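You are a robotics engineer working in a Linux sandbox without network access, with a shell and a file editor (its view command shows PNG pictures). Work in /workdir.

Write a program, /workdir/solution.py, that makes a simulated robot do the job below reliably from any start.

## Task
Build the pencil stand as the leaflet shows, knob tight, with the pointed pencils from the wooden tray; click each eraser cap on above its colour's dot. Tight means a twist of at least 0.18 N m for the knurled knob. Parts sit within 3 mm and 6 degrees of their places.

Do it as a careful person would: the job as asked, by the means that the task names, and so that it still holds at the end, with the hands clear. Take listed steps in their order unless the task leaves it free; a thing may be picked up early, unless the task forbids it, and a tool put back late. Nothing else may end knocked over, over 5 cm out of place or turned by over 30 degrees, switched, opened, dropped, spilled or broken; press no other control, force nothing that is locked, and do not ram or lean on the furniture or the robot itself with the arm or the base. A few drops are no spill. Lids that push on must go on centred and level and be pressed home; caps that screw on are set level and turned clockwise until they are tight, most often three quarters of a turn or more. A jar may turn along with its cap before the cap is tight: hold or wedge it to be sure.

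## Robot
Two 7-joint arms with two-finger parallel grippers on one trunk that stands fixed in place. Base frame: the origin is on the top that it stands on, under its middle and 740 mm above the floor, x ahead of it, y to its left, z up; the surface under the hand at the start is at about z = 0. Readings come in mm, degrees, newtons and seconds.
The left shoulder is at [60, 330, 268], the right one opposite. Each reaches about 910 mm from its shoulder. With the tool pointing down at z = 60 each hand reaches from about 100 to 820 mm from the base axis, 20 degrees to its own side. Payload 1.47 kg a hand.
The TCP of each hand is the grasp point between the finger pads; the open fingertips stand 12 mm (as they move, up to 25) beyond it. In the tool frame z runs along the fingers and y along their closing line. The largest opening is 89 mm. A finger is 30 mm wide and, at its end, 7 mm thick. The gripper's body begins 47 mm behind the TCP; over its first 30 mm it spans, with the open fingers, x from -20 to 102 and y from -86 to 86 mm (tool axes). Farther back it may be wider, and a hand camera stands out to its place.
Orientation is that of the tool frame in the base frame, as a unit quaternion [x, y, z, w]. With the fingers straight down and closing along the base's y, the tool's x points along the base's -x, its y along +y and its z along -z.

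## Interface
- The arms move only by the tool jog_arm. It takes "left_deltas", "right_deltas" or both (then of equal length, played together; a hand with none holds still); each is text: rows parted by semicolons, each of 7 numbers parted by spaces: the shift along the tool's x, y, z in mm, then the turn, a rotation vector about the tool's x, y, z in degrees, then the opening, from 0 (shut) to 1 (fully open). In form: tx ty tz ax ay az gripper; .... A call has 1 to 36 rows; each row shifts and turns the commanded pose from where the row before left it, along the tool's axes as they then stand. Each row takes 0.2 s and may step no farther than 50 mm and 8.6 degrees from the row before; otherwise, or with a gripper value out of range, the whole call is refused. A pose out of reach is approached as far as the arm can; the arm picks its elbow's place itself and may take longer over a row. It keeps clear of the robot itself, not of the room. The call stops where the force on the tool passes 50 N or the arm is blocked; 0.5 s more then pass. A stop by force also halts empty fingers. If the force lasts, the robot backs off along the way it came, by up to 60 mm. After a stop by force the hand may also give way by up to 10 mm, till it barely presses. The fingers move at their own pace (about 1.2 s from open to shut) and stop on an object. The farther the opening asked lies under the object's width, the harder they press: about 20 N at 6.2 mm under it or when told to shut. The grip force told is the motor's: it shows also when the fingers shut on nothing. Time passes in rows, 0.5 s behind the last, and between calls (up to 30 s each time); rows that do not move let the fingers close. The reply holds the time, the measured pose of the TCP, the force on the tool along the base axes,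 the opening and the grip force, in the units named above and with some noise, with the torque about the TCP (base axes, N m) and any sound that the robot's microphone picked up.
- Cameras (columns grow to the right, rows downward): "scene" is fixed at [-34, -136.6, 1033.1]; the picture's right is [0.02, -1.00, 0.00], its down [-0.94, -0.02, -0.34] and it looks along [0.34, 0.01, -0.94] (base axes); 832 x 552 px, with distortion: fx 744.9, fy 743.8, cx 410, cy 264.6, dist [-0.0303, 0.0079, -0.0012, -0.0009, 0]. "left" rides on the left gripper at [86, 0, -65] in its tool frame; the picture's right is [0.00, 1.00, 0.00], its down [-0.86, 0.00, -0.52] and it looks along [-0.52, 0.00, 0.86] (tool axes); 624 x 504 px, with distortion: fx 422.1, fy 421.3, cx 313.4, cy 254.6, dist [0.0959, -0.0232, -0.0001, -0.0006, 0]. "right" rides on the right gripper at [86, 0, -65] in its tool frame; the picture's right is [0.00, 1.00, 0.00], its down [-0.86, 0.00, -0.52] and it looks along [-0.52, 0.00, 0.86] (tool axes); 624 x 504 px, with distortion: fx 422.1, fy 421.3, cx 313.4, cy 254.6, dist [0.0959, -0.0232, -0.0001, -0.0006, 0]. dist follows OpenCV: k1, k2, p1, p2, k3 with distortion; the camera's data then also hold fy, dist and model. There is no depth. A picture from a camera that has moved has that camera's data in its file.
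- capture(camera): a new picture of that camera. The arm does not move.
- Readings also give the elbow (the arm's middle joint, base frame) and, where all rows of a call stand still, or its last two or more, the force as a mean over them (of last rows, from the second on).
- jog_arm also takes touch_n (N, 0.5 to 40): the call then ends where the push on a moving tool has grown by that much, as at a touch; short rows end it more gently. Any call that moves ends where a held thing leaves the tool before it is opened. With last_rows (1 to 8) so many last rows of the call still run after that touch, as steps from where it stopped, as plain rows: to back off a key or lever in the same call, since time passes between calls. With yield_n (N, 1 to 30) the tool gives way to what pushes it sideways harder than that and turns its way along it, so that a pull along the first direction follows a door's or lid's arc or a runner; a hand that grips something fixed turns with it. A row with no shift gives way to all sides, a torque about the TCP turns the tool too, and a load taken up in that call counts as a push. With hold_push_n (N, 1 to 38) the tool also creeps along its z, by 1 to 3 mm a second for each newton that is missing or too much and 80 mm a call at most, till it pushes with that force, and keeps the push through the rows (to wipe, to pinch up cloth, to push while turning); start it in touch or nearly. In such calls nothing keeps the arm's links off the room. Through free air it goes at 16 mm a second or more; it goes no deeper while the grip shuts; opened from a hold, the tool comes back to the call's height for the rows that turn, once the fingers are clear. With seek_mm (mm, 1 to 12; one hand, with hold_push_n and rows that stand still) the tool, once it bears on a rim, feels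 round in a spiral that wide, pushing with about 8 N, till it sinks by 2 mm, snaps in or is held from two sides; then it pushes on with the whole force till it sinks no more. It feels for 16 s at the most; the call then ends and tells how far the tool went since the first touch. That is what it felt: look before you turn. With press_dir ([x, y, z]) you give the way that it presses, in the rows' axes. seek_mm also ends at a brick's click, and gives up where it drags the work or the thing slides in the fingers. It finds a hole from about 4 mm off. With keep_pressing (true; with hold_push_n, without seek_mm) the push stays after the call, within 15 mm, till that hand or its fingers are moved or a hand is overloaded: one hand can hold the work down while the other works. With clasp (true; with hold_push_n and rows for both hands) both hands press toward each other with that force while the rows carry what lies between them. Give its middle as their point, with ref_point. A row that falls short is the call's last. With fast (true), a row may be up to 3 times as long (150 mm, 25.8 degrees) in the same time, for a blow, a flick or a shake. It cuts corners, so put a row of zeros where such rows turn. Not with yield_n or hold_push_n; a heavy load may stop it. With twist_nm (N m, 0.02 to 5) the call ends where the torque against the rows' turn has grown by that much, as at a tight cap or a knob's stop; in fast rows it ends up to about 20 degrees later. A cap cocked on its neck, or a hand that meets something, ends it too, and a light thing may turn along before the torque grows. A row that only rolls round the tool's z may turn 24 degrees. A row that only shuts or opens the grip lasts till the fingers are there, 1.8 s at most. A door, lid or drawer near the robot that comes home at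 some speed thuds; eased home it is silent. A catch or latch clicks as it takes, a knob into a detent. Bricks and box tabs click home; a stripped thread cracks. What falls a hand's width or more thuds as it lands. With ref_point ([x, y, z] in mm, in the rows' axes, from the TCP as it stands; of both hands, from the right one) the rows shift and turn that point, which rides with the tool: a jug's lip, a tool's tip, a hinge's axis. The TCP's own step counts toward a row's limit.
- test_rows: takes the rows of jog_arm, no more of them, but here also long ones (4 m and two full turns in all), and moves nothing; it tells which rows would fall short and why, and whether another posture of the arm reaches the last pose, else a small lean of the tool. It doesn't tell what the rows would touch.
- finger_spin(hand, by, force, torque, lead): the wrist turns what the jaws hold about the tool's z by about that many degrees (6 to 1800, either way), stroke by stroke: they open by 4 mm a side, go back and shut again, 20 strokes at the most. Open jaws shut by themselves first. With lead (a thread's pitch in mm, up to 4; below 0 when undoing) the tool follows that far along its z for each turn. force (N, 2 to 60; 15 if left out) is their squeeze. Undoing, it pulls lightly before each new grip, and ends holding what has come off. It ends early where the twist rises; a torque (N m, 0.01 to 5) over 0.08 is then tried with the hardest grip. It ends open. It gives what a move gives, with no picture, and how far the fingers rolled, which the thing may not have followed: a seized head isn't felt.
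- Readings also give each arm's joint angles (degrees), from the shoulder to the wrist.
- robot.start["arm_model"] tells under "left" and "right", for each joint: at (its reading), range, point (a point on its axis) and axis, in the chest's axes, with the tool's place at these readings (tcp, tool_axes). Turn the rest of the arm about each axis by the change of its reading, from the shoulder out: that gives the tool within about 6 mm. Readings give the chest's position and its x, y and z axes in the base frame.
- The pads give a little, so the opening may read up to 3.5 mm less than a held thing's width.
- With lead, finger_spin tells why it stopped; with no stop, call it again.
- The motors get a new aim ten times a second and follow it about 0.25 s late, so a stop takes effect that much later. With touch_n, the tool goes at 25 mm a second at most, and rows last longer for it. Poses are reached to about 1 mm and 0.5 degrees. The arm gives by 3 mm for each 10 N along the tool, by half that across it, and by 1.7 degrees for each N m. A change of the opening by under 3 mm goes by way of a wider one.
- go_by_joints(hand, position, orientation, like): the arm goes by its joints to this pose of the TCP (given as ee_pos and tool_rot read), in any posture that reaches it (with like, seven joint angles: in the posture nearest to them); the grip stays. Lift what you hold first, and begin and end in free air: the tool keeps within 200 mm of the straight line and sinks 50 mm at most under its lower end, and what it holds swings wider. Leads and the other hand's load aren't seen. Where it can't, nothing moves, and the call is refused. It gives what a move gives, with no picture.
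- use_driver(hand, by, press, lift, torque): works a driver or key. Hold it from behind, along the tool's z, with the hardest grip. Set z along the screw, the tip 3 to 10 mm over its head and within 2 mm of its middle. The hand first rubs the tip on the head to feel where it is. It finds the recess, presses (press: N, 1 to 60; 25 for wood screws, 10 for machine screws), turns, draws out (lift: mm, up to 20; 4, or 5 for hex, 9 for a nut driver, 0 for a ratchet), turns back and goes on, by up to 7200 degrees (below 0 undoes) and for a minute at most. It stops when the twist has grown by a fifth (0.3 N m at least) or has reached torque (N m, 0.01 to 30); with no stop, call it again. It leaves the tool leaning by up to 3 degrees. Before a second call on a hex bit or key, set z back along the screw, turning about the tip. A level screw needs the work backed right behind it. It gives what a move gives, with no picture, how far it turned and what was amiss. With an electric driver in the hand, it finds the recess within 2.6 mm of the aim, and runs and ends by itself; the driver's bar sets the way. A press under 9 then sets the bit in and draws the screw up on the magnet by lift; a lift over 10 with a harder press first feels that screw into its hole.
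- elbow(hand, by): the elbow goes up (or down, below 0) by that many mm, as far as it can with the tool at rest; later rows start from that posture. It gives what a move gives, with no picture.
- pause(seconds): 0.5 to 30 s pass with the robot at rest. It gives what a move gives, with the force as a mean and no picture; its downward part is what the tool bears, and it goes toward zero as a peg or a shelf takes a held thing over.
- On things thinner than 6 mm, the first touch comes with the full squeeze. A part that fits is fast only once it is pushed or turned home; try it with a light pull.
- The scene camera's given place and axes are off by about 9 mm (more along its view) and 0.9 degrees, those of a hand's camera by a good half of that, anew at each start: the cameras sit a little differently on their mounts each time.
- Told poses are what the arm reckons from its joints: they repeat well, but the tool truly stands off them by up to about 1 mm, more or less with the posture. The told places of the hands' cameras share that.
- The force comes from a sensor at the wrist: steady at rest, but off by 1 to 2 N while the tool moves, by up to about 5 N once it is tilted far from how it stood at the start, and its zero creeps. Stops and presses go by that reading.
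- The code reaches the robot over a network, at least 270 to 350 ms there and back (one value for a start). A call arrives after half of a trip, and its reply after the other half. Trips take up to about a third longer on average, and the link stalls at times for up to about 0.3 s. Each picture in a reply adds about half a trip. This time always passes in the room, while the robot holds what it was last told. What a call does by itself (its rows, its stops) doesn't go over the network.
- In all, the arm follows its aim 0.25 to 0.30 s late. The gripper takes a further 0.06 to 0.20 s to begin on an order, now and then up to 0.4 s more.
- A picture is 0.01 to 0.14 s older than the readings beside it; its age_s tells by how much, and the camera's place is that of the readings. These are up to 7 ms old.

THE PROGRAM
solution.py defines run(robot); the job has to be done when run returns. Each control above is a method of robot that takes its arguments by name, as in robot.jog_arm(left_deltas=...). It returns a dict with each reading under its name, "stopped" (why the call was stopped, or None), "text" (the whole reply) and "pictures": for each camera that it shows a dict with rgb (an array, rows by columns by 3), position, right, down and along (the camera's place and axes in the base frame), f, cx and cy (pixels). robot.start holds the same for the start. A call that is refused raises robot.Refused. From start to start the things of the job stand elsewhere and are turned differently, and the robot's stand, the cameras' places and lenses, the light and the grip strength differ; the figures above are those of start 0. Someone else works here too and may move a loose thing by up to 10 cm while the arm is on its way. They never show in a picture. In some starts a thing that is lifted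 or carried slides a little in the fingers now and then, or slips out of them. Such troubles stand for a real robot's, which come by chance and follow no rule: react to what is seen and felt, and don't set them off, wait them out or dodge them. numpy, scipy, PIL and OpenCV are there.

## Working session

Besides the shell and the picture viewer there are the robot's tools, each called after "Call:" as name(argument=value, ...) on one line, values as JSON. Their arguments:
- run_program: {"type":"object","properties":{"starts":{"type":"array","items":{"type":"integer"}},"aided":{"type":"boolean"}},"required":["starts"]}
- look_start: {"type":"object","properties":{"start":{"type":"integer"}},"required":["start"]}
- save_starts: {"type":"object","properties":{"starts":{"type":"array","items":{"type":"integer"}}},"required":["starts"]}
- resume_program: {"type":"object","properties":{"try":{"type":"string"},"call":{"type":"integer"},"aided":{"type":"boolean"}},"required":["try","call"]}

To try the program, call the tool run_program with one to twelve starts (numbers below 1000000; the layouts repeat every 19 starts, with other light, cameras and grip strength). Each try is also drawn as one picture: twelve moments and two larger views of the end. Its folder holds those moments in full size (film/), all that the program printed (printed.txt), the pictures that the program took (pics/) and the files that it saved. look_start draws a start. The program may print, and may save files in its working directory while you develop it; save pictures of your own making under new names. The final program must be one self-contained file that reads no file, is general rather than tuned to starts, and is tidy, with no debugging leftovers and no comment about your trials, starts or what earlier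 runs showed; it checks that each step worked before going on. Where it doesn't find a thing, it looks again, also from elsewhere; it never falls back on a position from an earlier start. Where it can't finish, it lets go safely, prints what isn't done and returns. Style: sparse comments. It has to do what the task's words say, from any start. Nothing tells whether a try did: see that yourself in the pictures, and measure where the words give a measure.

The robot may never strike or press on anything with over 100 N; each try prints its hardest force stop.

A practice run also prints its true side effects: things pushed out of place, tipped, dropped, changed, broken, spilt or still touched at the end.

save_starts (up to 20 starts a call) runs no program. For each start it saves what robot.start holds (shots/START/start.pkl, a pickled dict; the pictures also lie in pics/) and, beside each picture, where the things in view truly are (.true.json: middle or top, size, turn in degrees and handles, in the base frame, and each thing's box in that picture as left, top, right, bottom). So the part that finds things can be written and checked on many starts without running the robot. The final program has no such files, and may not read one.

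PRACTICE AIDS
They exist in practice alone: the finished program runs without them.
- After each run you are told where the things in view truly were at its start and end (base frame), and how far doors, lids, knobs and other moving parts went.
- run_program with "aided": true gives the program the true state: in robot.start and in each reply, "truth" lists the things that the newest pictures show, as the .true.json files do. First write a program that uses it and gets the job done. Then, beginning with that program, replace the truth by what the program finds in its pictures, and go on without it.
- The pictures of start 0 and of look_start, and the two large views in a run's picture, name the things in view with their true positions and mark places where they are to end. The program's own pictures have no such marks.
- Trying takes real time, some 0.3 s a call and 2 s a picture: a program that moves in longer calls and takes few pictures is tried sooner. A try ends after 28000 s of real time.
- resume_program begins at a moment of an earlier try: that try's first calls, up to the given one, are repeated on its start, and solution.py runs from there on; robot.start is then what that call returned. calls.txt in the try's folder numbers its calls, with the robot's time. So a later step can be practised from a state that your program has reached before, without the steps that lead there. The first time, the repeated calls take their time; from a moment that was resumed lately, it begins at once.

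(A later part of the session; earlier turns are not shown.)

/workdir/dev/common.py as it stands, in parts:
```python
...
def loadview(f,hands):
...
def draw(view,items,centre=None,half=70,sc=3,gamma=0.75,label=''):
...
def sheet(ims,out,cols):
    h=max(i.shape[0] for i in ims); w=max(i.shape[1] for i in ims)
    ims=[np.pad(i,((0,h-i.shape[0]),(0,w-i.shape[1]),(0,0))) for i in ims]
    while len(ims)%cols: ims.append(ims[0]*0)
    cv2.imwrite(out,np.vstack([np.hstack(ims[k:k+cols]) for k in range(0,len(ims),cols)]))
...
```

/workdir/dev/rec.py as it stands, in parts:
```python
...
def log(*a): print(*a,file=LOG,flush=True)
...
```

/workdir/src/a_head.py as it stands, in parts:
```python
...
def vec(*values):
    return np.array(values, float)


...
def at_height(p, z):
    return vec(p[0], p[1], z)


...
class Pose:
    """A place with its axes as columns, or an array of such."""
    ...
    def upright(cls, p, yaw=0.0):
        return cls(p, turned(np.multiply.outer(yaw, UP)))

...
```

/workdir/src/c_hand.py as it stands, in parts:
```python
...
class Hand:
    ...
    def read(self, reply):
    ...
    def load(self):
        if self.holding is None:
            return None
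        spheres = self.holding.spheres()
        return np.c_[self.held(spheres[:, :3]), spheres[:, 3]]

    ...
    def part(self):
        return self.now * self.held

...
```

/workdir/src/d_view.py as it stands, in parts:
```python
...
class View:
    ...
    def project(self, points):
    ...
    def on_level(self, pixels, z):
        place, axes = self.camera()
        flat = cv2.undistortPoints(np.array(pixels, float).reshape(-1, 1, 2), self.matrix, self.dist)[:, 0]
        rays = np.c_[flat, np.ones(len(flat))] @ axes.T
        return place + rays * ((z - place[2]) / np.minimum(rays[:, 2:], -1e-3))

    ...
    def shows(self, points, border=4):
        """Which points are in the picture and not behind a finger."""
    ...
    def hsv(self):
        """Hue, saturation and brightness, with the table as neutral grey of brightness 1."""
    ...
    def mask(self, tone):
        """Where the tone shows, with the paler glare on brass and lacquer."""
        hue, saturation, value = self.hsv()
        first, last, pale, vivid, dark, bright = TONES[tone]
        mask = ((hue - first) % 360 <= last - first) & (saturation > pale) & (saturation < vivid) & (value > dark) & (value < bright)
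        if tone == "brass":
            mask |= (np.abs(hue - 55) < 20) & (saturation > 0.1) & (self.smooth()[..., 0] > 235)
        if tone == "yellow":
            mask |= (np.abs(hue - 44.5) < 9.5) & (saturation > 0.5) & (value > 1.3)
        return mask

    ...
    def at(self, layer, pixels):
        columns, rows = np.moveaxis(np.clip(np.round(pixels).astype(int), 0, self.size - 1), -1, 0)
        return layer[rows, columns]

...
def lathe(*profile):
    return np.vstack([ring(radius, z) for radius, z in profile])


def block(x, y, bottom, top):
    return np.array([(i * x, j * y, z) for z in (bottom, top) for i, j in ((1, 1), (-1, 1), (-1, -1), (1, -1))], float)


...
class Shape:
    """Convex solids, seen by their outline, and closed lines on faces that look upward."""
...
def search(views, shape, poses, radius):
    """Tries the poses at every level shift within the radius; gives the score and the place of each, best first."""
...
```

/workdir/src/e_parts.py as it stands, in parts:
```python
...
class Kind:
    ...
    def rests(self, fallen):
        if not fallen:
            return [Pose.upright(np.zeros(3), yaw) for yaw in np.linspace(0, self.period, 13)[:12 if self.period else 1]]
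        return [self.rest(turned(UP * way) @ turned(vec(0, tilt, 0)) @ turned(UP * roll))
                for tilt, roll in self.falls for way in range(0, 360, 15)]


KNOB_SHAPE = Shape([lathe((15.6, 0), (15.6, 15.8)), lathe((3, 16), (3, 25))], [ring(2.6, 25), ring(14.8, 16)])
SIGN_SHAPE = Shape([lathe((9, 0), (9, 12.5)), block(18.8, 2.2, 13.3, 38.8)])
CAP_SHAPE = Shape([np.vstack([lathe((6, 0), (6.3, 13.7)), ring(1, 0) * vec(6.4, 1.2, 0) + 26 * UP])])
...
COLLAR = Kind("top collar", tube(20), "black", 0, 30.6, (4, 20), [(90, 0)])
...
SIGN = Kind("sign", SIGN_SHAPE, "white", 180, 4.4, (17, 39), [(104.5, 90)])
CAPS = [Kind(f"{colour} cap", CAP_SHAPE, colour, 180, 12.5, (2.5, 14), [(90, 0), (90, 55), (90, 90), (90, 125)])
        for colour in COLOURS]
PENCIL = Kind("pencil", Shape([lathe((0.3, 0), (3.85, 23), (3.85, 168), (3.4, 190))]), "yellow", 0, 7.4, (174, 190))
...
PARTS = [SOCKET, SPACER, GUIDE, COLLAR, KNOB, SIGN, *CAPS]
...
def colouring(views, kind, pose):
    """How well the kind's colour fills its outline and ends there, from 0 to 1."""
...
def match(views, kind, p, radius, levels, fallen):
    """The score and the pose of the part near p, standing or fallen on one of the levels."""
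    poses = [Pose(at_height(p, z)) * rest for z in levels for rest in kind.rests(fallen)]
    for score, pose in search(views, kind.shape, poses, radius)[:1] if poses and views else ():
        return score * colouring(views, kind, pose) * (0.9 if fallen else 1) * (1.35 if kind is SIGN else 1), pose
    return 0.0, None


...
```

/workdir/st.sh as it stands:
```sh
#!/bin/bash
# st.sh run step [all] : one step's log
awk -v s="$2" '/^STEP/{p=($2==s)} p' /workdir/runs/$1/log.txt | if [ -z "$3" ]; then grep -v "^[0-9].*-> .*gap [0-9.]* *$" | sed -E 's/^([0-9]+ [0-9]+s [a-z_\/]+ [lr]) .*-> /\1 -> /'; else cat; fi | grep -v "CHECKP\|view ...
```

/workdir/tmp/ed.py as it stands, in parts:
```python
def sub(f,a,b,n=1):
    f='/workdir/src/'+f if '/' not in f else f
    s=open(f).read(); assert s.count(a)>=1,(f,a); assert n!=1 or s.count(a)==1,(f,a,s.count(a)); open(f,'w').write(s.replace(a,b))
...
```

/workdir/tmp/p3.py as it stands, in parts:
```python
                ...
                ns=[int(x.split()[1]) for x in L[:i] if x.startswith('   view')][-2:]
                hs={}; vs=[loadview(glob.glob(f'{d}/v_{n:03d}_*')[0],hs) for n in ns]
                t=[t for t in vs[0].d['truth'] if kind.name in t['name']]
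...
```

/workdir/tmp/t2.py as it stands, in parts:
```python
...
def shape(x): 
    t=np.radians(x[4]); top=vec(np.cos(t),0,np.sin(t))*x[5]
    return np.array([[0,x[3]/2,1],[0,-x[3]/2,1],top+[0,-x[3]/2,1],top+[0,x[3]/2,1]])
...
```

View /workdir/tmp/a.png

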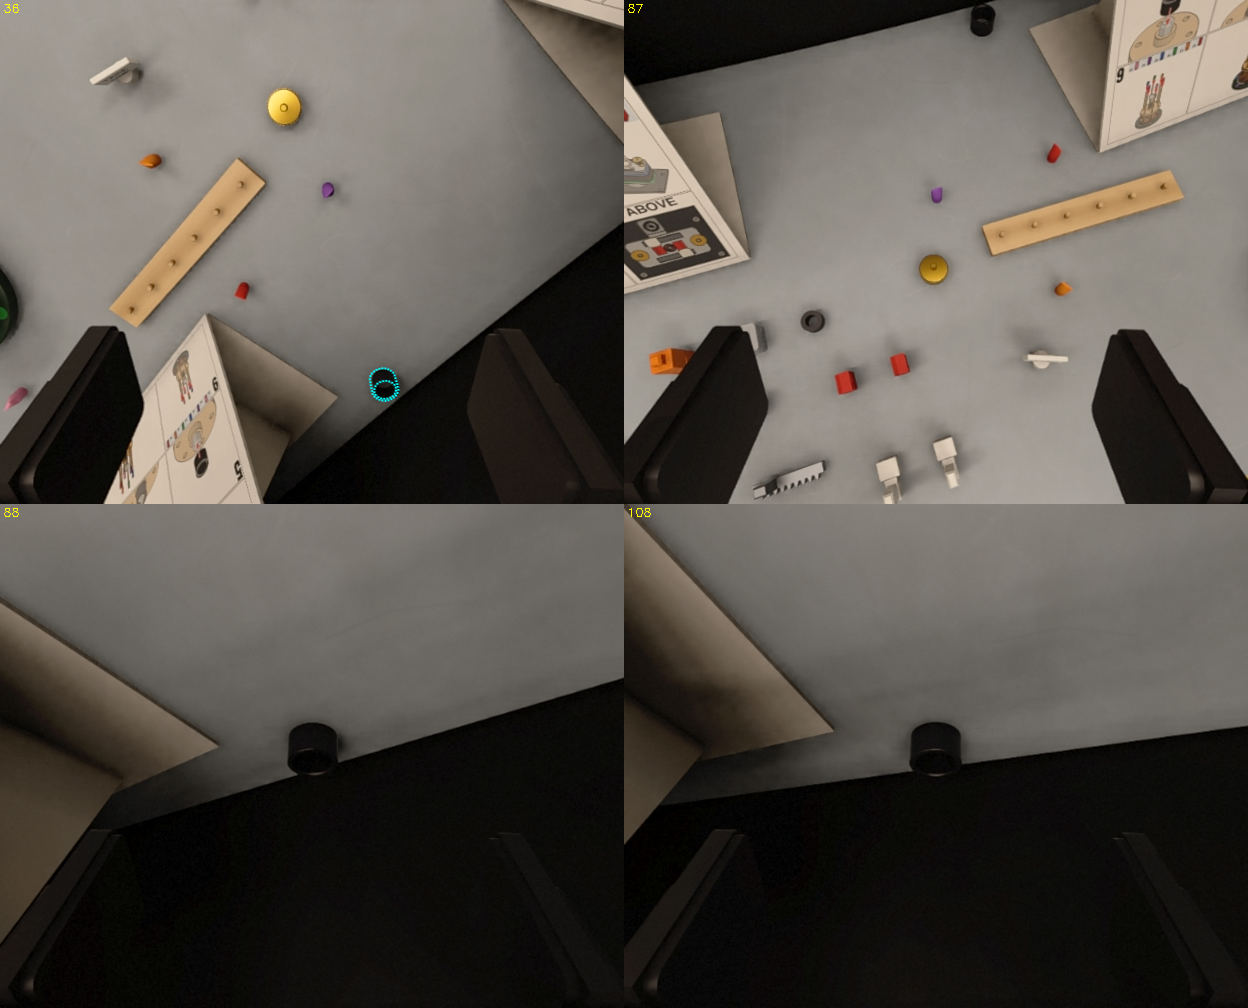

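```bash
cd /workdir && ls runs/021_start35/film; python3 - <<'E'
exec(open('/workdir/dev/common.py').read())
v=loadview(glob.glob(f'runs/021_start35/v_087_*')[0],{})
print(v.on_level([(5,83),(150,52),(340,8)],0))
v=loadview(glob.glob(f'runs/021_start35/v_088_*')[0],{})
print(v.on_level([(150,314),(400,241),(620,176)],0))
a=cv2.imread(sorted(glob.glob('runs/021_start35/film/*'))[5]); print(a.shape)
s=pickle.load(open('runs/021_start35/rec.pkl','rb'))['pictures']['scene']['rgb']
a=cv2.resize(a,(int(a.shape[1]*552/a.shape[0]),552))
cv2.imwrite('tmp/a.png',np.hstack([(255*(a/255)**.6).astype(np.uint8),(255*(s[...,::-1]/255)**.6).astype(np.uint8)]))
E
```

```text
00_0s.png
01_36s.png
02_84s.png
03_151s.png
04_214s.png
05_332s.png
06_460s.png
07_714s.png
08_836s.png
09_977s.png
10_1209s.png
11_1394s.png
[[791.63 482.98  -0.  ]
 [792.09 310.64   0.  ]
 [789.27  59.77   0.  ]]
[[ 789.83 -133.08    0.  ]
 [ 790.47   92.45    0.  ]
 [ 789.74  208.76    0.  ]]
(400, 640, 3)
```

View /workdir/tmp/a.png

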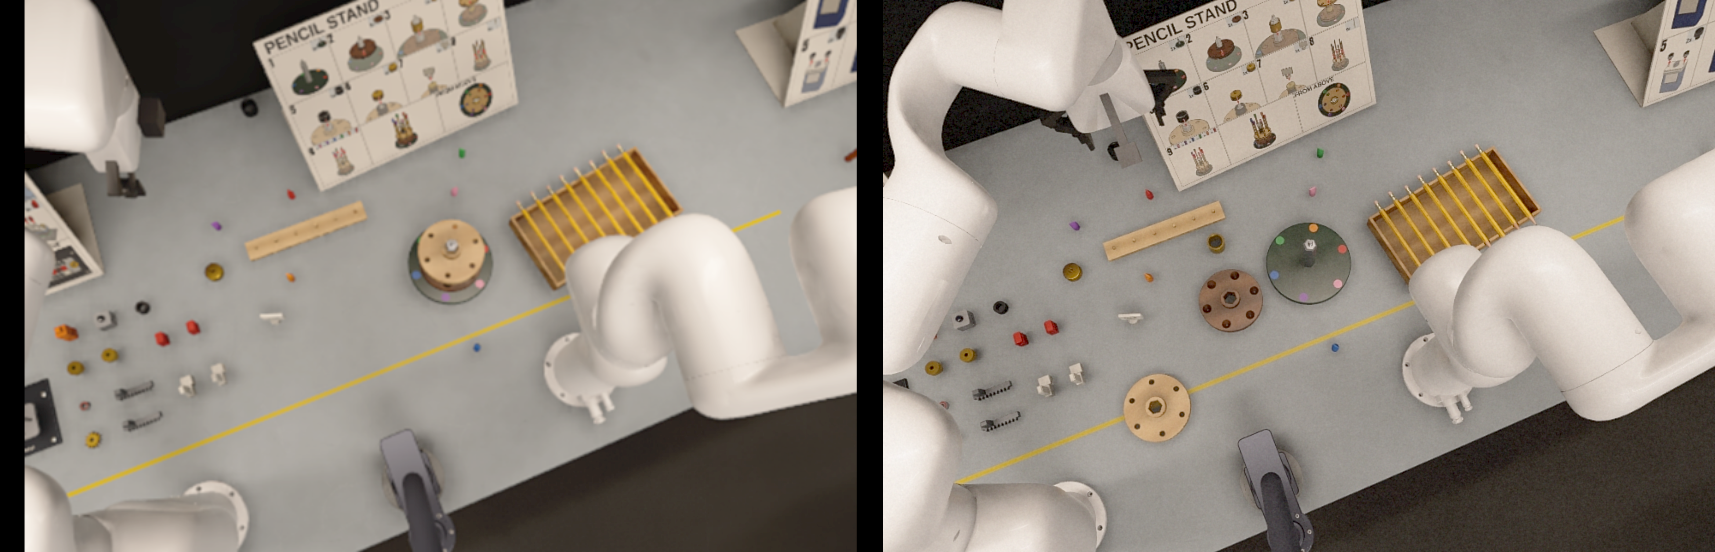

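```bash
cd /workdir && cat > tmp/wall.py <<'E'
exec(open('/workdir/dev/common.py').read())
import re
for d in sorted(glob.glob('runs/02[01]_start*'))+sorted(glob.glob('runs/01[89]_start*')):
    fs=sorted(glob.glob(d+'/v_*.pkl'))[:19]
    if len(fs)<10: continue
    pts=[];H={}
    xs=np.arange(600,1100,2.)
    for f in fs[::-1]:
        v=loadview(f,H); H[v.d['side']].fixed=1
        val=v.hsv()[2]
        for y in np.arange(-900,900,30):
            P=np.c_[xs,0*xs+y,0*xs]; sh=v.shows(P); a=v.at(val,v.project(P))
            dark=(a<0.3)&sh; lit=(a>0.5)&(a<1.25)&sh
            for k in range(10,len(xs)-15):
                if lit[k-9:k-1].all() and dark[k+1:k+14].all(): pts.append((xs[k],y)); break
    pts=np.array(pts).reshape(-1,2)
    s=pickle.load(open(d+'/rec.pkl','rb'))
    cal=[l for l in open(d+'/log.txt') if 'calibrated' in l]
    base=re.findall(r'\] \[([^\]]*)\]',cal[-1])[0] if cal else ''
    if len(pts)>3:
        m=np.median(pts[:,0]); g=pts[np.abs(pts[:,0]-m)<25]
        print(d,len(pts),len(g),'x',m,'slope',np.polyfit(g[:,1],g[:,0],1).round(3),'base',base)
    else: print(d,len(pts),'base',base)
E
python3 tmp/wall.py
```

```text
runs/020_start1 18 18 x 738.0 slope [  0.   738.69] base  270.45 -344.55    0.  
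runs/020_start11 22 22 x 739.0 slope [ -0.   740.72] base 271.41 205.43   0.  
runs/020_start13 23 23 x 738.0 slope [  0.01 734.41] base 270.01 154.93   0.  
runs/020_start15 10 10 x 788.0 slope [ -0.01 790.89] base 318.99 105.55   0.  
runs/020_start17 2 base 269.79 -45.04   0.  
runs/020_start5 13 12 x 790.0 slope [ -0.01 794.51] base 318.72   4.44   0.  
runs/020_start7 8 8 x 788.0 slope [ -0.   788.29] base  319.89 -295.17    0.  
runs/020_start8 14 12 x 783.0 slope [  0.01 780.6 ] base 319.99 -95.19   0.  
runs/021_start19 9 9 x 786.0 slope [  0.   785.84] base 319.88 -95.42   0.  
runs/021_start21 9 9 x 796.0 slope [  0.   794.93] base 320.08 105.54   0.  
runs/021_start22 12 12 x 738.0 slope [  0.03 723.28] base 269.94 155.15   0.  
runs/021_start23 16 15 x 793.0 slope [  0.02 786.37] base 319.64 -94.49   0.  
runs/021_start26 7 7 x 788.0 slope [  0.01 786.71] base  319.71 -295.44    0.  
runs/021_start28 29 28 x 786.0 slope [ -0.   789.11] base 320.83 204.7    0.  
runs/021_start29 16 15 x 788.0 slope [  0.01 783.87] base 320.2  -94.73   0.  
runs/021_start31 24 24 x 792.0 slope [ -0.01 795.97] base 320.32 204.8    0.  
runs/021_start33 13 13 x 788.0 slope [  0.01 783.62] base 319.8  304.77   0.  Traceback (most recent call last):
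  File "/workdir/tmp/wall.py", line 22, in <module>
    print(d,len(pts),len(g),'x',m,'slope',np.polyfit(g[:,1],g[:,0],1).round(3),'base',base)
                                          ~~~~~~~~~~^^^^^^^^^^^^^^^^^
    raise TypeError("expected non-empty vector for x")
TypeError: expected non-empty vector for x
```

```bash
cd /workdir && for s in 8 9 10 11 12 13; do W=150 ./st.sh 021_start22 $s | grep -v "refined\|plan\|gripped"; done | cut -c1-150 | head -120
```

```text
STEP 8 pencil 1 real 725 cpu 59
 TRUE pencil [311.0, -152.0, 35.0] yaw 164.0 tilt 90 err [0.3 -1.2 0.1]
 TRUE pencil [311.0, -152.0, 35.0] yaw 164.0 tilt 90 err [1.1 -1.1 1.4]
 TRUE held pencil [311.0, -152.0, 93.0] yaw 43.0 tilt 90 err [0.9 -0.6 1.6] tool [-0.1 0.3 -1.9] 
 TRUE held pencil [273.0, 198.0, 203.0] yaw 165.0 tilt 0 err [1.8 -0.9 1.8] tool [0.4 -0.4 -2.6] SLIP
316 791s sink/slide r -> [291.0, 192.7, 245.4] F [2.0, 0.2, 0.3] Tz 0.08 gap 6.8 stopped in row 13 (right hand): TOUCH
 # sunk [-0. 0. 0.] [-0.84 0.1 38.09] False
319 804s sink/slide r -> [291.4, 193.6, 206.2] F [2.1, 0.3, 0.6] Tz 0.09 gap 6.8 stopped in row 16 (right hand): TOUCH
 # sunk [0. 0. -0.] [-1.11 -0.13 -1.07] False
 # top 0.58 0.7 [2.5 -0.27 190. ] 19.11 0.42
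 TRUE pencil [272.0, 199.0, 113.0] yaw 164.0 tilt 1 err [-0.1 0.1 0.5]
STEP 9 pencil 2 real 773 cpu 62
 TRUE pencil [295.0, -214.0, 34.0] yaw -16.0 tilt 90 err [0.5 -1.3 -0.9]
 TRUE pencil [295.0, -214.0, 34.0] yaw -16.0 tilt 90 err [0.8 -1.1 -0.1]
 TRUE held pencil [295.0, -213.0, 92.0] yaw -47.0 tilt 90 err [1.4 -0.9 0.2] tool [1.1 0.4 -1.1] 
 TRUE held pencil [309.0, 176.0, 203.0] yaw 165.0 tilt 0 err [0.3 0.1 1.7] tool [1.2 0.2 -1.2] 
345 849s sink/slide r -> [330.3, 171.7, 246.4] F [2.0, 0.3, 0.5] Tz 0.08 gap 6.8 stopped in row 13 (right hand): TOUCH
 # sunk [-0. 0. 0.] [-0.11 0.46 38.25] False
348 862s sink/slide r -> [330.1, 171.4, 207.5] F [1.9, 0.2, 0.5] Tz 0.11 gap 6.8 stopped in row 17 (right hand): TOUCH
 # sunk [0. 0. 0.] [0.26 1.95 -0.66] False
 # top 0.52 0.72 [1.86 1.54 190. ] 19.13 0.41
 TRUE pencil [310.0, 177.0, 113.0] yaw 165.0 tilt 1 err [0.3 -0. 0.5]
STEP 10 pencil 3 real 816 cpu 64
 TRUE pencil [321.0, -121.0, 35.0] yaw 176.0 tilt 90 err [0.6 -0.1 0. ]
 TRUE pencil [321.0, -121.0, 35.0] yaw 176.0 tilt 90 err [0.4 0.1 0.6]
 TRUE held pencil [321.0, -121.0, 92.0] yaw 9.0 tilt 90 err [0.9 -0.2 -0.2] tool [0.8 -0. -0.4] 
 TRUE held pencil [230.0, 181.0, 202.0] yaw 120.0 tilt 3 err [-2.2 3.1 0.8] tool [2.8 -0.3 2.6] SLIP
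374 905s sink/slide r -> [243.8, 158.9, 269.6] F [0.9, -0.5, 1.6] Tz 0.01 gap 6.8 stopped in row 5 (right hand): TOUCH
 # sunk [-0. 0. 0.] [0.3 0.85 61.86] False
377 910s sink/slide r -> [240.0, 163.1, 246.5] F [0.8, -0.5, 1.8] Tz 0.01 gap 6.8 stopped in row 13 (right hand): TOUCH
 # sunk [-2.99 5.2 0. ] [-2.22 4.16 38.59] False
380 924s sink/slide r -> [243.3, 159.0, 201.8] F [0.7, -0.2, 2.0] Tz 0.04 gap 6.8 stopped in row 17 (right hand): TOUCH
 # sunk [0. 0. 0.] [-0.7 1.08 -5.9 ] False
 # top 0.65 0.76 [0.67 -1.45 190. ] 19.27 0.4
 TRUE pencil [225.0, 188.0, 108.0] yaw 121.0 tilt 8 err [-7.6 11.1 -4.5]
STEP 11 pencil 4 real 860 cpu 66
 TRUE pencil [340.0, -60.0, 35.0] yaw -16.0 tilt 90 err [1.2 -0.9 -0.1]
 TRUE pencil [340.0, -60.0, 35.0] yaw -16.0 tilt 90 err [1.5 -0.7 0.8]
 TRUE held pencil [339.0, -60.0, 92.0] yaw 10.0 tilt 90 err [0.7 -0.7 -0.2] tool [0.8 0.5 -0.3] 
 TRUE held pencil [308.0, 132.0, 202.0] yaw 165.0 tilt 0 err [0.3 -0.4 1.1] tool [0.7 -0.3 -0.9] 
406 968s sink/slide r -> [329.1, 127.4, 246.2] F [1.7, 0.4, 0.5] Tz 0.1 gap 6.8 stopped in row 13 (right hand): TOUCH
 # sunk [-0. 0. 0.] [0.68 0.97 38.4 ] False
409 981s sink/slide r -> [329.5, 127.1, 206.9] F [1.6, 0.6, 0.6] Tz 0.13 gap 6.8 stopped in row 17 (right hand): TOUCH
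 # sunk [0. 0. -0.] [-0.59 1.03 -0.7 ] False
 # top 0.54 0.75 [1.6 1.11 190. ] 18.89 0.4
 TRUE pencil [309.0, 133.0, 113.0] yaw 165.0 tilt 0 err [0.2 0.4 0.5]
STEP 12 pencil 5 real 901 cpu 68
 TRUE pencil [346.0, -29.0, 35.0] yaw 165.0 tilt 90 err [0.6 -1.4 -0. ]
 TRUE pencil [346.0, -29.0, 35.0] yaw 165.0 tilt 90 err [0.2 -1.3 -0.1]
 TRUE held pencil [347.0, -29.0, 93.0] yaw -56.0 tilt 90 err [1. -1.1 -0.2] tool [-1. -0.8 -0.7] 
 TRUE held pencil [231.0, 133.0, 202.0] yaw -180.0 tilt 0 err [-1. -0.3 0.7] tool [-1.2 0.3 0.2] 
434 1027s sink/slide r -> [250.6, 133.4, 249.7] F [1.1, 0.8, 0.0] Tz 0.09 gap 6.8 stopped in row 13 (right hand): TOUCH
 # sunk [0. -0. 0.] [-1.11 0.01 38.56] False
437 1040s sink/slide r -> [251.7, 132.7, 210.6] F [1.4, 0.7, 0.1] Tz 0.09 gap 6.8 stopped in row 16 (right hand): TOUCH
 # sunk [-0. -0. 0.] [0.49 -0.32 -0.59] False
 # top 0.65 0.92 [-3.79 -0.91 190. ] 21.92 0.61
 TRUE pencil [231.0, 133.0, 113.0] yaw 180.0 tilt 1 err [1.4 0.1 0.5]
STEP 13 pencil 6 real 946 cpu 71
 TRUE pencil [283.0, -243.0, 35.0] yaw 154.0 tilt 90 err [0.8 0.2 0.1]
 TRUE pencil [283.0, -243.0, 35.0] yaw 154.0 tilt 90 err [0.7 0.3 0.1]
 TRUE held pencil [283.0, -244.0, 93.0] yaw 127.0 tilt 90 err [0.2 -0.6 -0.4] tool [0.6 0.5 0.2] 
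 TRUE held pencil [269.0, 111.0, 202.0] yaw 120.0 tilt 0 err [-0.7 0. 0.8] tool [0.8 -0.6 -0.2] 
462 1085s sink/slide r -> [279.4, 93.2, 246.7] F [0.8, 0.0, 2.0] Tz 0.03 gap 6.8 stopped in row 13 (right hand): TOUCH
 # sunk [-0. 0. 0.] [0.06 0.89 39.3 ] False
465 1099s sink/slide r -> [278.8, 93.4, 207.3] F [0.8, 0.1, 1.7] Tz 0.05 gap 6.8 stopped in row 16 (right hand): TOUCH
 # sunk [0. 0. 0.] [-2.5 1.8 0.08] False
 # top 0.7 0.92 [-1.29 2.13 190. ] 18.93 0.39
 TRUE pencil [269.0, 111.0, 113.0] yaw 119.0 tilt 1 err [0.3 -0.7 0.5]
```

```bash
cd /workdir && python3 - <<'E'
import pickle,glob,numpy as np
for f in sorted(glob.glob('runs/021_start22/v_*.pkl'))[45:115]:
    d=pickle.load(open(f,'rb'))
    print(f.split('/')[-1][:-4],d['call'],d['side'][0],[(tuple(int(x) for x in t['centre'])) for t in d['truth'] if 'pointed' in t['name'] and (t['centre'][2]>45 or t['centre'][2]<20)]) if 'confirm' in f or 'mount' in f else 0
E
```

```text
v_052_mount 247 r []
v_053_confirm 256 r []
v_057_mount 276 l []
v_058_confirm 284 l []
v_064_mount 313 r [(273, 198, 203)]
v_065_confirm 323 r [(272, 199, 113)]
v_069_mount 342 r [(272, 199, 113), (309, 176, 203)]
v_070_confirm 352 r [(272, 199, 113), (310, 177, 113)]
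v_074_mount 371 r [(230, 181, 202), (272, 199, 113), (310, 177, 113)]
v_075_confirm 384 r [(225, 188, 108), (272, 199, 113), (310, 177, 113)]
v_079_mount 403 r [(308, 132, 202), (225, 188, 108), (272, 199, 113), (310, 177, 113)]
v_080_confirm 413 r [(309, 133, 113), (225, 187, 108), (272, 199, 113), (310, 177, 113)]
v_084_mount 431 r [(231, 133, 202), (309, 133, 113), (93, 186, 4), (272, 199, 113), (310, 177, 113)]
v_085_confirm 441 r [(231, 133, 113), (309, 133, 113), (93, 186, 4), (272, 199, 113), (310, 177, 113)]
v_089_mount 459 r [(231, 133, 113), (309, 133, 113), (93, 186, 4), (272, 199, 113), (310, 177, 113), (269, 111, 202)]
v_090_confirm 469 r [(231, 133, 113), (309, 133, 113), (93, 186, 4), (272, 199, 113), (310, 177, 113), (269, 111, 113)]
v_094_mount 489 l [(231, 133, 113), (309, 133, 113), (93, 186, 4), (272, 199, 113), (310, 177, 113), (269, 111, 113)]
v_096_confirm 499 l [(231, 133, 113), (309, 132, 113), (93, 186, 4), (272, 199, 113), (310, 177, 113), (269, 112, 113)]
v_100_mount 518 l [(231, 133, 113), (309, 132, 113), (93, 186, 4), (272, 199, 113), (310, 177, 113), (269, 112, 113)]
v_101_confirm 525 l [(231, 133, 113), (309, 132, 113), (93, 186, 4), (272, 199, 113), (310, 177, 113), (269, 112, 113)]
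v_105_mount 544 l [(231, 133, 113), (309, 132, 113), (93, 186, 4), (272, 199, 113), (310, 177, 113), (269, 112, 113)]
v_106_confirm 551 l [(231, 133, 113), (308, 134, 113), (93, 186, 4), (272, 199, 113), (310, 177, 113), (269, 112, 113)]
v_110_mount 569 l [(231, 133, 113), (308, 134, 113), (93, 186, 4), (272, 199, 113), (310, 177, 113), (269, 112, 113)]
v_111_confirm 576 l [(231, 133, 113), (308, 134, 113), (93, 186, 4), (272, 198, 113), (310, 177, 113), (269, 112, 113)]
```

```bash
cd /workdir && python3 - <<'E'
exec(open('/workdir/dev/common.py').read())
import re
ims=[]
for n in (73,74,75,84,88,89):
    v=loadview(glob.glob(f'runs/021_start22/v_{n:03d}_*')[0],{})
    held=Pose(*v.d['held']); part=Pose(v.d['tcp'],v.d['tool'])*held
    print(n,v.name[-12:],held.p,held.axes[:,2],v.project(part.p))
    ims.append(draw(v,[(PENCIL.shape,part)] if n!=75 else [],None,sc=1,label=str(n)))
sheet(ims,'tmp/a.png',3)
hs=[]
for f in glob.glob('runs/0[12][0189]_start*/log.txt'):
    for l in open(f):
        m=re.match(r'  # sunk \[.*\] \[(.*)\] (\w+)',l)
        if m: hs.append(float(m[1].split()[2]))
hs=np.array(hs); print(np.sort(hs[hs<20]).round(1)); print(np.sort(hs[hs>=20]).round(0))
E
```

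```text
73 073_take.pkl [-143.34   -0.    127.11] [ 0.82  0.   -0.57] [309.16 401.28]
74 74_mount.pkl [-143.34   -0.    127.11] [ 0.82  0.   -0.57] [308.7  401.99]
75 _confirm.pkl [-143.34   -0.    127.11] [ 0.82  0.   -0.57] [308.88 401.35]
84 84_mount.pkl [122.39  -0.   151.41] [-0.71  0.   -0.71] [ 311.17 -122.56]
88 088_take.pkl [-143.29    0.    126.36] [ 0.82  0.   -0.57] [309.18 402.35]
89 89_mount.pkl [-143.29    0.    126.36] [ 0.82  0.   -0.57] [308.95 402.17]
[-7.1 -6.1 -5.9 -3.3 -2.2 -1.8 -1.7 -1.7 -1.5 -1.4 -1.2 -1.2 -1.2 -1.1 -1.1 -1.  -1.  -0.8 -0.7 -0.7 -0.7 -0.6 -0.6 -0.6 -0.5 -0.5 -0.5 -0.4 -0.4 -0.4 -0.4 -0.3 -0.3 -0.2 -0.2 -0.2 -0.2 -0.2 -0.2
 -0.2 -0.1 -0.1 -0.1 -0.1 -0.1 -0.1 -0.1 -0.1 -0.  -0.  -0.  -0.   0.   0.   0.   0.   0.1  0.1  0.1  0.1  0.1  0.1  0.1  0.1  0.1  0.1  0.1  0.2  0.2  0.2  0.2  0.2  0.2  0.2  0.2  0.2  0.3  0.3
  0.3  0.3  0.4  0.4  0.4  0.4  0.4  0.4  0.4  0.4  0.4  0.4  0.4  0.5  0.5  0.5  0.6  0.6  0.6  0.6  0.7  0.7  0.7  0.7  0.7  0.9  0.9  1.1  1.1  1.2  1.3  1.4  1.4  1.8  1.9  2.   2.1  3. ]
[36. 37. 37. 37. 37. 37. 37. 38. 38. 38. 38. 38. 38. 38. 38. 38. 38. 38. 38. 38. 38. 38. 38. 38. 39. 39. 39. 39. 39. 39. 39. 39. 39. 39. 39. 39. 39. 39. 39. 39. 39. 39. 39. 39. 39. 39. 39. 39. 39.
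 39. 39. 39. 39. 39. 39. 39. 39. 39. 39. 39. 39. 39. 39. 39. 39. 39. 39. 39. 39. 39. 39. 39. 39. 39. 39. 39. 39. 39. 39. 39. 39. 39. 39. 39. 39. 39. 39. 39. 39. 39. 39. 39. 39. 39. 39. 39. 39. 39.
 39. 39. 40. 40. 40. 40. 40. 40. 40. 40. 40. 40. 40. 40. 41. 41. 42. 54. 54. 55. 59. 59. 59. 60. 60. 61. 61. 61. 61. 61. 62. 62. 62. 62. 62. 62. 62. 62. 62. 62. 62. 62. 63. 63. 63. 63. 64.]
```

View /workdir/tmp/a.png

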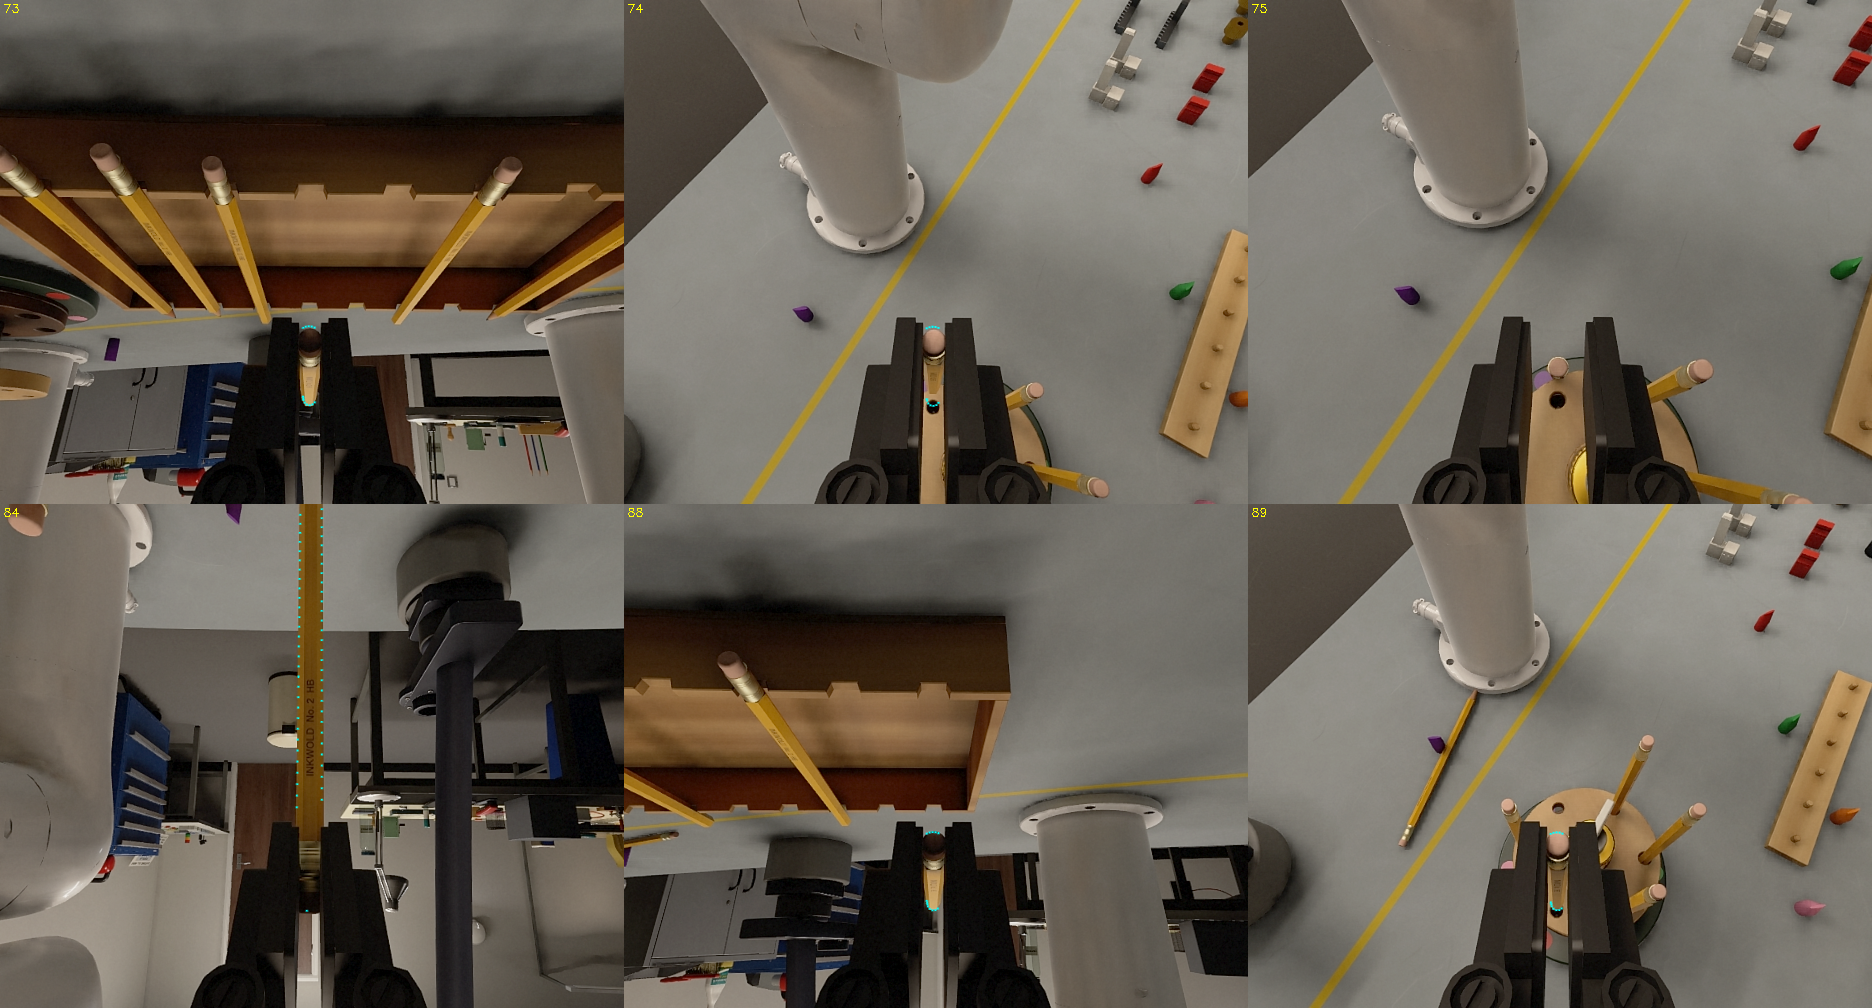

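```bash
cd /workdir && grep -A12 -E "# sunk .* -([2-9])\.[0-9]+ *\] " runs/0[12][0189]_start*/log.txt | grep -E "sunk|TRUE|top" | sed -E 's/ +/ /g' | cut -c1-150; grep -n "blue cap" runs/021_start21/log.txt | head; python3 - <<'E'
import pickle,glob
for f in sorted(glob.glob('/workdir/runs/021_start21/v_*.pkl'))[::12]:
    d=pickle.load(open(f,'rb')); print(f[-18:],[t['centre'] for t in d['truth'] if 'cap' in t['name'] and t['centre'][1]>350])
E
```

```text
runs/021_start22/log.txt: # sunk [0. 0. 0.] [-0.7 1.08 -5.9 ] False
runs/021_start22/log.txt- # top 0.65 0.76 [ 0.67 -1.45 190. ] 19.27 0.4
runs/021_start22/log.txt- TRUE pencil [225.0, 188.0, 108.0] yaw 121.0 tilt 8 err [-7.6 11.1 -4.5]
runs/021_start26/log.txt: # sunk [0. 0. 0.] [ 1.03 -0.52 -7.1 ] True
runs/021_start26/log.txt- TRUE pencil [177.0, -449.0, 35.0] yaw -77.0 tilt 90 err [ 0.1 -0.8 0. ]
runs/021_start28/log.txt: # sunk [ 0. 0. -0.] [ 0.11 -0.42 -2.25] False
runs/021_start28/log.txt- # top 0.56 0.79 [ 0.36 -2.41 190. ] 19.55 0.42
runs/021_start28/log.txt- TRUE pencil [282.0, 226.0, 113.0] yaw 119.0 tilt 1 err [-0.7 0.7 0.5]
runs/021_start31/log.txt: # sunk [ 0. 0. -0.] [-1.83 1.7 -6.08] True
runs/021_start31/log.txt- TRUE pencil [187.0, -165.0, 35.0] yaw 129.0 tilt 90 err [ 0.5 -0.7 -0.3]
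runs/021_start33/log.txt: # sunk [ 0. -0. -0.] [-0.89 -1.48 -3.33] False
runs/021_start33/log.txt- # top 0.51 0.76 [ -1.75 -3.67 190. ] 19.12 0.45
runs/021_start33/log.txt- TRUE pencil [281.0, 282.0, 113.0] yaw 74.0 tilt 1 err [-0.4 0.1 0.5]
runs/021_start33/log.txt- TRUE pencil [202.0, 142.0, 35.0] yaw -156.0 tilt 90 err [ 0.3 -0.7 0.3]
59:  # spot blue cap 4 0.79 (array([102.59, 423.54,  13.  ]), 0.0)
660:STEP 17 blue cap real 991 cpu 91
666:  # sight blue cap 1 0.92 (array([102.1 , 423.89,   0.  ]), 0.0)
667:  # refined blue cap [101.79 423.45  12.87] 106.06 0.0 0.95
668:   TRUE  blue cap [101.0, 424.0, 13.0] yaw 102.0 tilt 0 err [-0.8  0.6  0.1]
684:<run_path>.Trouble: no hand can take the blue cap
1/v_001_survey.pkl [[507.0, 397.0, 13.0], [101.0, 424.0, 13.0]]
/v_013_look_at.pkl [[507.0, 397.0, 13.0], [101.0, 424.0, 13.0]]
t21/v_025_take.pkl [[507.0, 397.0, 13.0], [101.0, 424.0, 13.0]]
/v_037_confirm.pkl [[507.0, 397.0, 13.0], [101.0, 424.0, 13.0]]
/v_049_look_at.pkl [[507.0, 397.0, 13.0], [101.0, 424.0, 13.0]]
v_061_approach.pkl [[507.0, 397.0, 13.0], [101.0, 424.0, 13.0]]
21/v_073_mount.pkl [[507.0, 397.0, 13.0], [101.0, 424.0, 13.0]]
/v_085_look_at.pkl [[507.0, 397.0, 13.0], [101.0, 424.0, 13.0]]
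```

```bash
cd /workdir && cat > tmp/sights.py <<'E'
exec(open('/workdir/dev/common.py').read())
import re, collections
from multiprocessing import Pool
def one(d):
    out=[]; n=None
    for l in open(d+'/log.txt'):
        m=re.match(r'   view (\d+)',l)
        if m: n=int(m[1])
        m=re.match(r'  # sight (.*) 1 ([\d.]+) \(array\(\[(.*)\]\), ([\d.]+)\)',l)
        if m:
            kind=[k for k in PARTS if k.name==m[1]][0]; p=vec(*map(float,m[3].split(',')))
            v=loadview(glob.glob(f'{d}/v_{n:03d}_*')[0],{})
            word={'knob':'knob','sign':'sign'}.get(kind.name,'cap' if kind in CAPS else kind.name)
            c=[np.linalg.norm((t['centre']-p)[:2]) for t in v.d['truth'] or [] if word in t['name']]
            fallen=float(m[4])>20
            s,pose=search([v],kind.shape,[Pose(at_height(p,0))*r for r in kind.rests(fallen)],14)[0]
            out.append((kind.name if kind not in CAPS else 'cap',min(c,default=99)<(20 if fallen else 4),fallen,float(m[2]),s,colouring([v],kind,pose),d[5:],n))
    return out
with Pool(4) as P: R=sum(P.map(one,sorted(glob.glob('runs/0[12][0189]_start*'))),[])
for k in sorted({r[0] for r in R}):
    T=[r for r in R if r[0]==k and r[1]]
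    print(k,len(T),'edge',np.percentile([r[4] for r in T],[0,10,50]),'colour',np.percentile([r[5] for r in T],[0,10,50]),'total',np.sort([r[4]*r[5] for r in T])[:5], 'fallen',[(round(r[4],2),round(r[5],2)) for r in T if r[2]].__repr__().replace('np.float64',''))
    print('    neg',[(round(float(r[4]),2),round(float(r[5]),2),r[6],r[7]) for r in R if r[0]==k and not r[1] and r[4]*r[5]<0.6 and r[5]>0.1])
E
nproc; python3 tmp/sights.py
```

```text
2
brass spacer 29 edge [0.66 0.74 0.81] colour [0.93 1.   1.  ] total [0.66 0.7  0.72 0.75 0.75] fallen []
    neg []
cap 80 edge [0.71 0.83 0.9 ] colour [0.93 1.   1.  ] total [0.71 0.73 0.76 0.76 0.79] fallen [((0.71), (1.0))]
    neg [(0.82, 0.62, '021_start22', 116)]
guide disc 32 edge [0.75 0.79 0.87] colour [1. 1. 1.] total [0.75 0.76 0.78 0.79 0.79] fallen []
    neg [(0.05, 0.13, '019_start0', 29)]
knob 29 edge [0.7  0.71 0.76] colour [1. 1. 1.] total [0.7  0.71 0.71 0.71 0.72] fallen [((0.73), (1.0)), ((0.73), (1.0))]
    neg []
sign 29 edge [0.37 0.39 0.6 ] colour [0.19 0.78 1.  ] total [0.11 0.25 0.26 0.33 0.34] fallen []
    neg [(0.28, 0.77, '021_start29', 49)]
socket disc 27 edge [0.63 0.7  0.79] colour [1. 1. 1.] total [0.63 0.66 0.67 0.71 0.73] fallen []
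    neg []
top collar 32 edge [0.51 0.58 0.7 ] colour [0.71 0.75 0.91] total [0.37 0.39 0.44 0.46 0.49] fallen [((0.76), (0.93)), ((0.52), (0.71))]
    neg []
```

```bash
cd /workdir && cat >> tmp/sights.py <<'E'
ims=[]
for r in sorted([r for r in R if r[0]=='sign' and r[1]],key=lambda r:r[4])[:7]+sorted([r for r in R if r[0]=='top collar' and r[1]],key=lambda r:r[4]*r[5])[:7]:
    v=loadview(glob.glob(f'runs/{r[6]}/v_{r[7]:03d}_*')[0],{}); kind=SIGN if r[0]=='sign' else COLLAR
    p=vec(*[t['centre'] for t in v.d['truth'] if r[0] in t['name']][0])
    s,pose=search([v],kind.shape,[Pose(at_height(p,0))*q for q in kind.rests(False)],14)[0]
    ims.append(draw(v,[(kind.shape,pose)],p,65,2,0.9,f'{r[6][4:]} {r[7]} {r[4]:.2f} {r[5]:.2f}'))
sheet(ims,'tmp/a.png',7)
E
python3 tmp/sights.py >/dev/null
```

```text
(no output)
```

View /workdir/tmp/a.png

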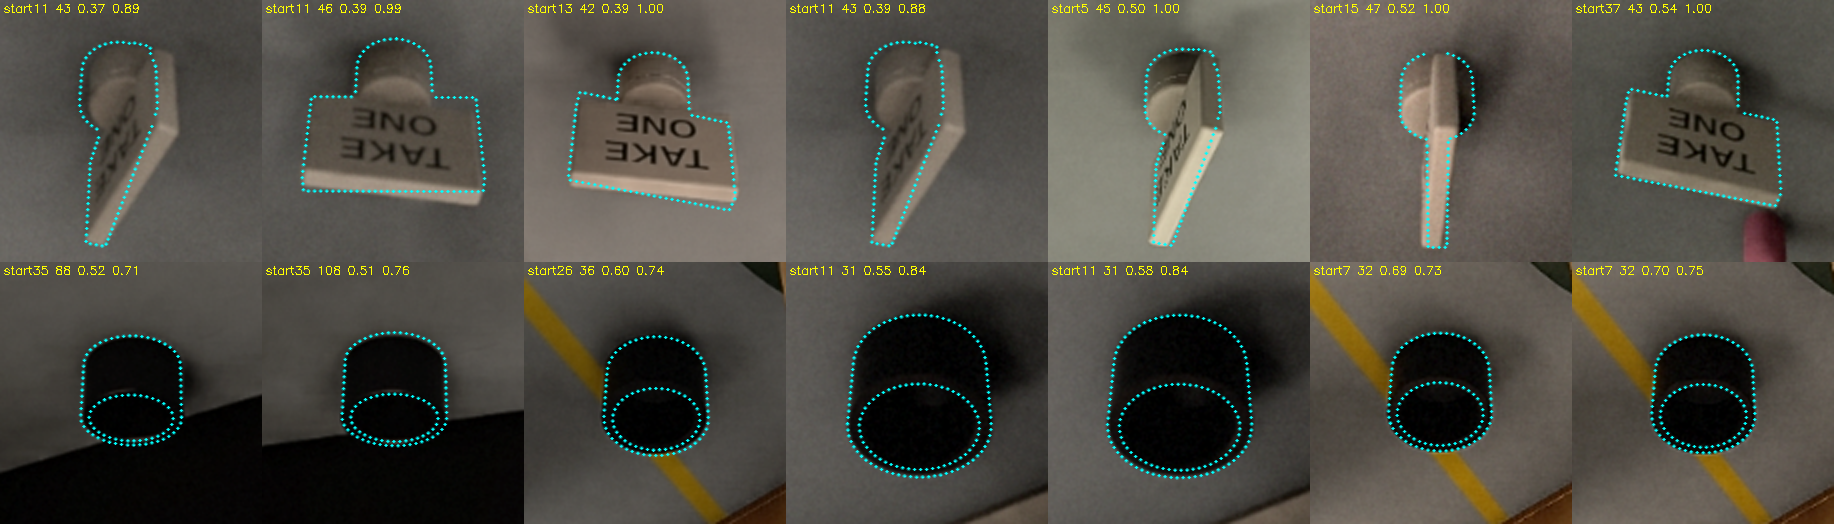

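```bash
cd /workdir && cat tmp/ed.py && python3 - <<'E'
exec(open('tmp/ed.py').read())
sub('src/e_parts.py','SIGN_SHAPE = Shape([lathe((9, 0), (9, 12.5)), block(18.8, 2.2, 13.3, 38.8)])','SIGN_SHAPE = Shape([lathe((9, 0), (9, 12.5)), block(18.8, 2.2, 13.3, 38.8)], [block(18.8, 2.2, 38.8, 38.8)[:4]])')
sub('src/e_parts.py','''        if not fallen:
            return [Pose.upright(np.zeros(3), yaw) for yaw in np.linspace(0, self.period, 13)[:12 if self.period else 1]]
''','''        step = 15 if self.radius < 17 else 6
        if not fallen:
            return [Pose.upright(np.zeros(3), yaw) for yaw in range(0, self.period or 1, step)]
''')
sub('src/e_parts.py','for way in range(0, 360, 15)]','for way in range(0, 360, step)]')
sub('src/d_view.py','''        if tone == "yellow":
''','''        if tone == "white":
            mask |= (np.abs(hue - 42) < 16) & (np.abs(saturation - 0.19) < 0.07) & (value > 0.15) & (value < 0.5)
        if tone == "yellow":
''')
sub('src/d_view.py','with the paler glare on brass and lacquer.','with the glare on brass and lacquer and the shade on white.')
E
python3 tmp/sights.py | grep -A1 "sign\|disc"
```

```text
def sub(f,a,b,n=1):
    f='/workdir/src/'+f if '/' not in f else f
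    s=open(f).read(); assert s.count(a)>=1,(f,a); assert n!=1 or s.count(a)==1,(f,a,s.count(a)); open(f,'w').write(s.replace(a,b))
def between(f,a,b,new):
    f='/workdir/src/'+f if '/' not in f else f
    s=open(f).read(); i=s.index(a); j=s.index(b,i+1) if b else len(s); open(f,'w').write(s[:i]+new+s[j:])
guide disc 32 edge [0.73 0.76 0.87] colour [1. 1. 1.] total [0.73 0.74 0.75 0.76 0.8 ] fallen []
    neg [(0.05, 0.13, '019_start0', 29)]
--
sign 29 edge [0.61 0.65 0.73] colour [0.9  0.99 1.  ] total [0.61 0.62 0.64 0.64 0.65] fallen []
    neg [(0.27, 0.72, '021_start29', 49)]
socket disc 27 edge [0.58 0.62 0.78] colour [1. 1. 1.] total [0.58 0.6  0.61 0.62 0.63] fallen []
    neg []
```

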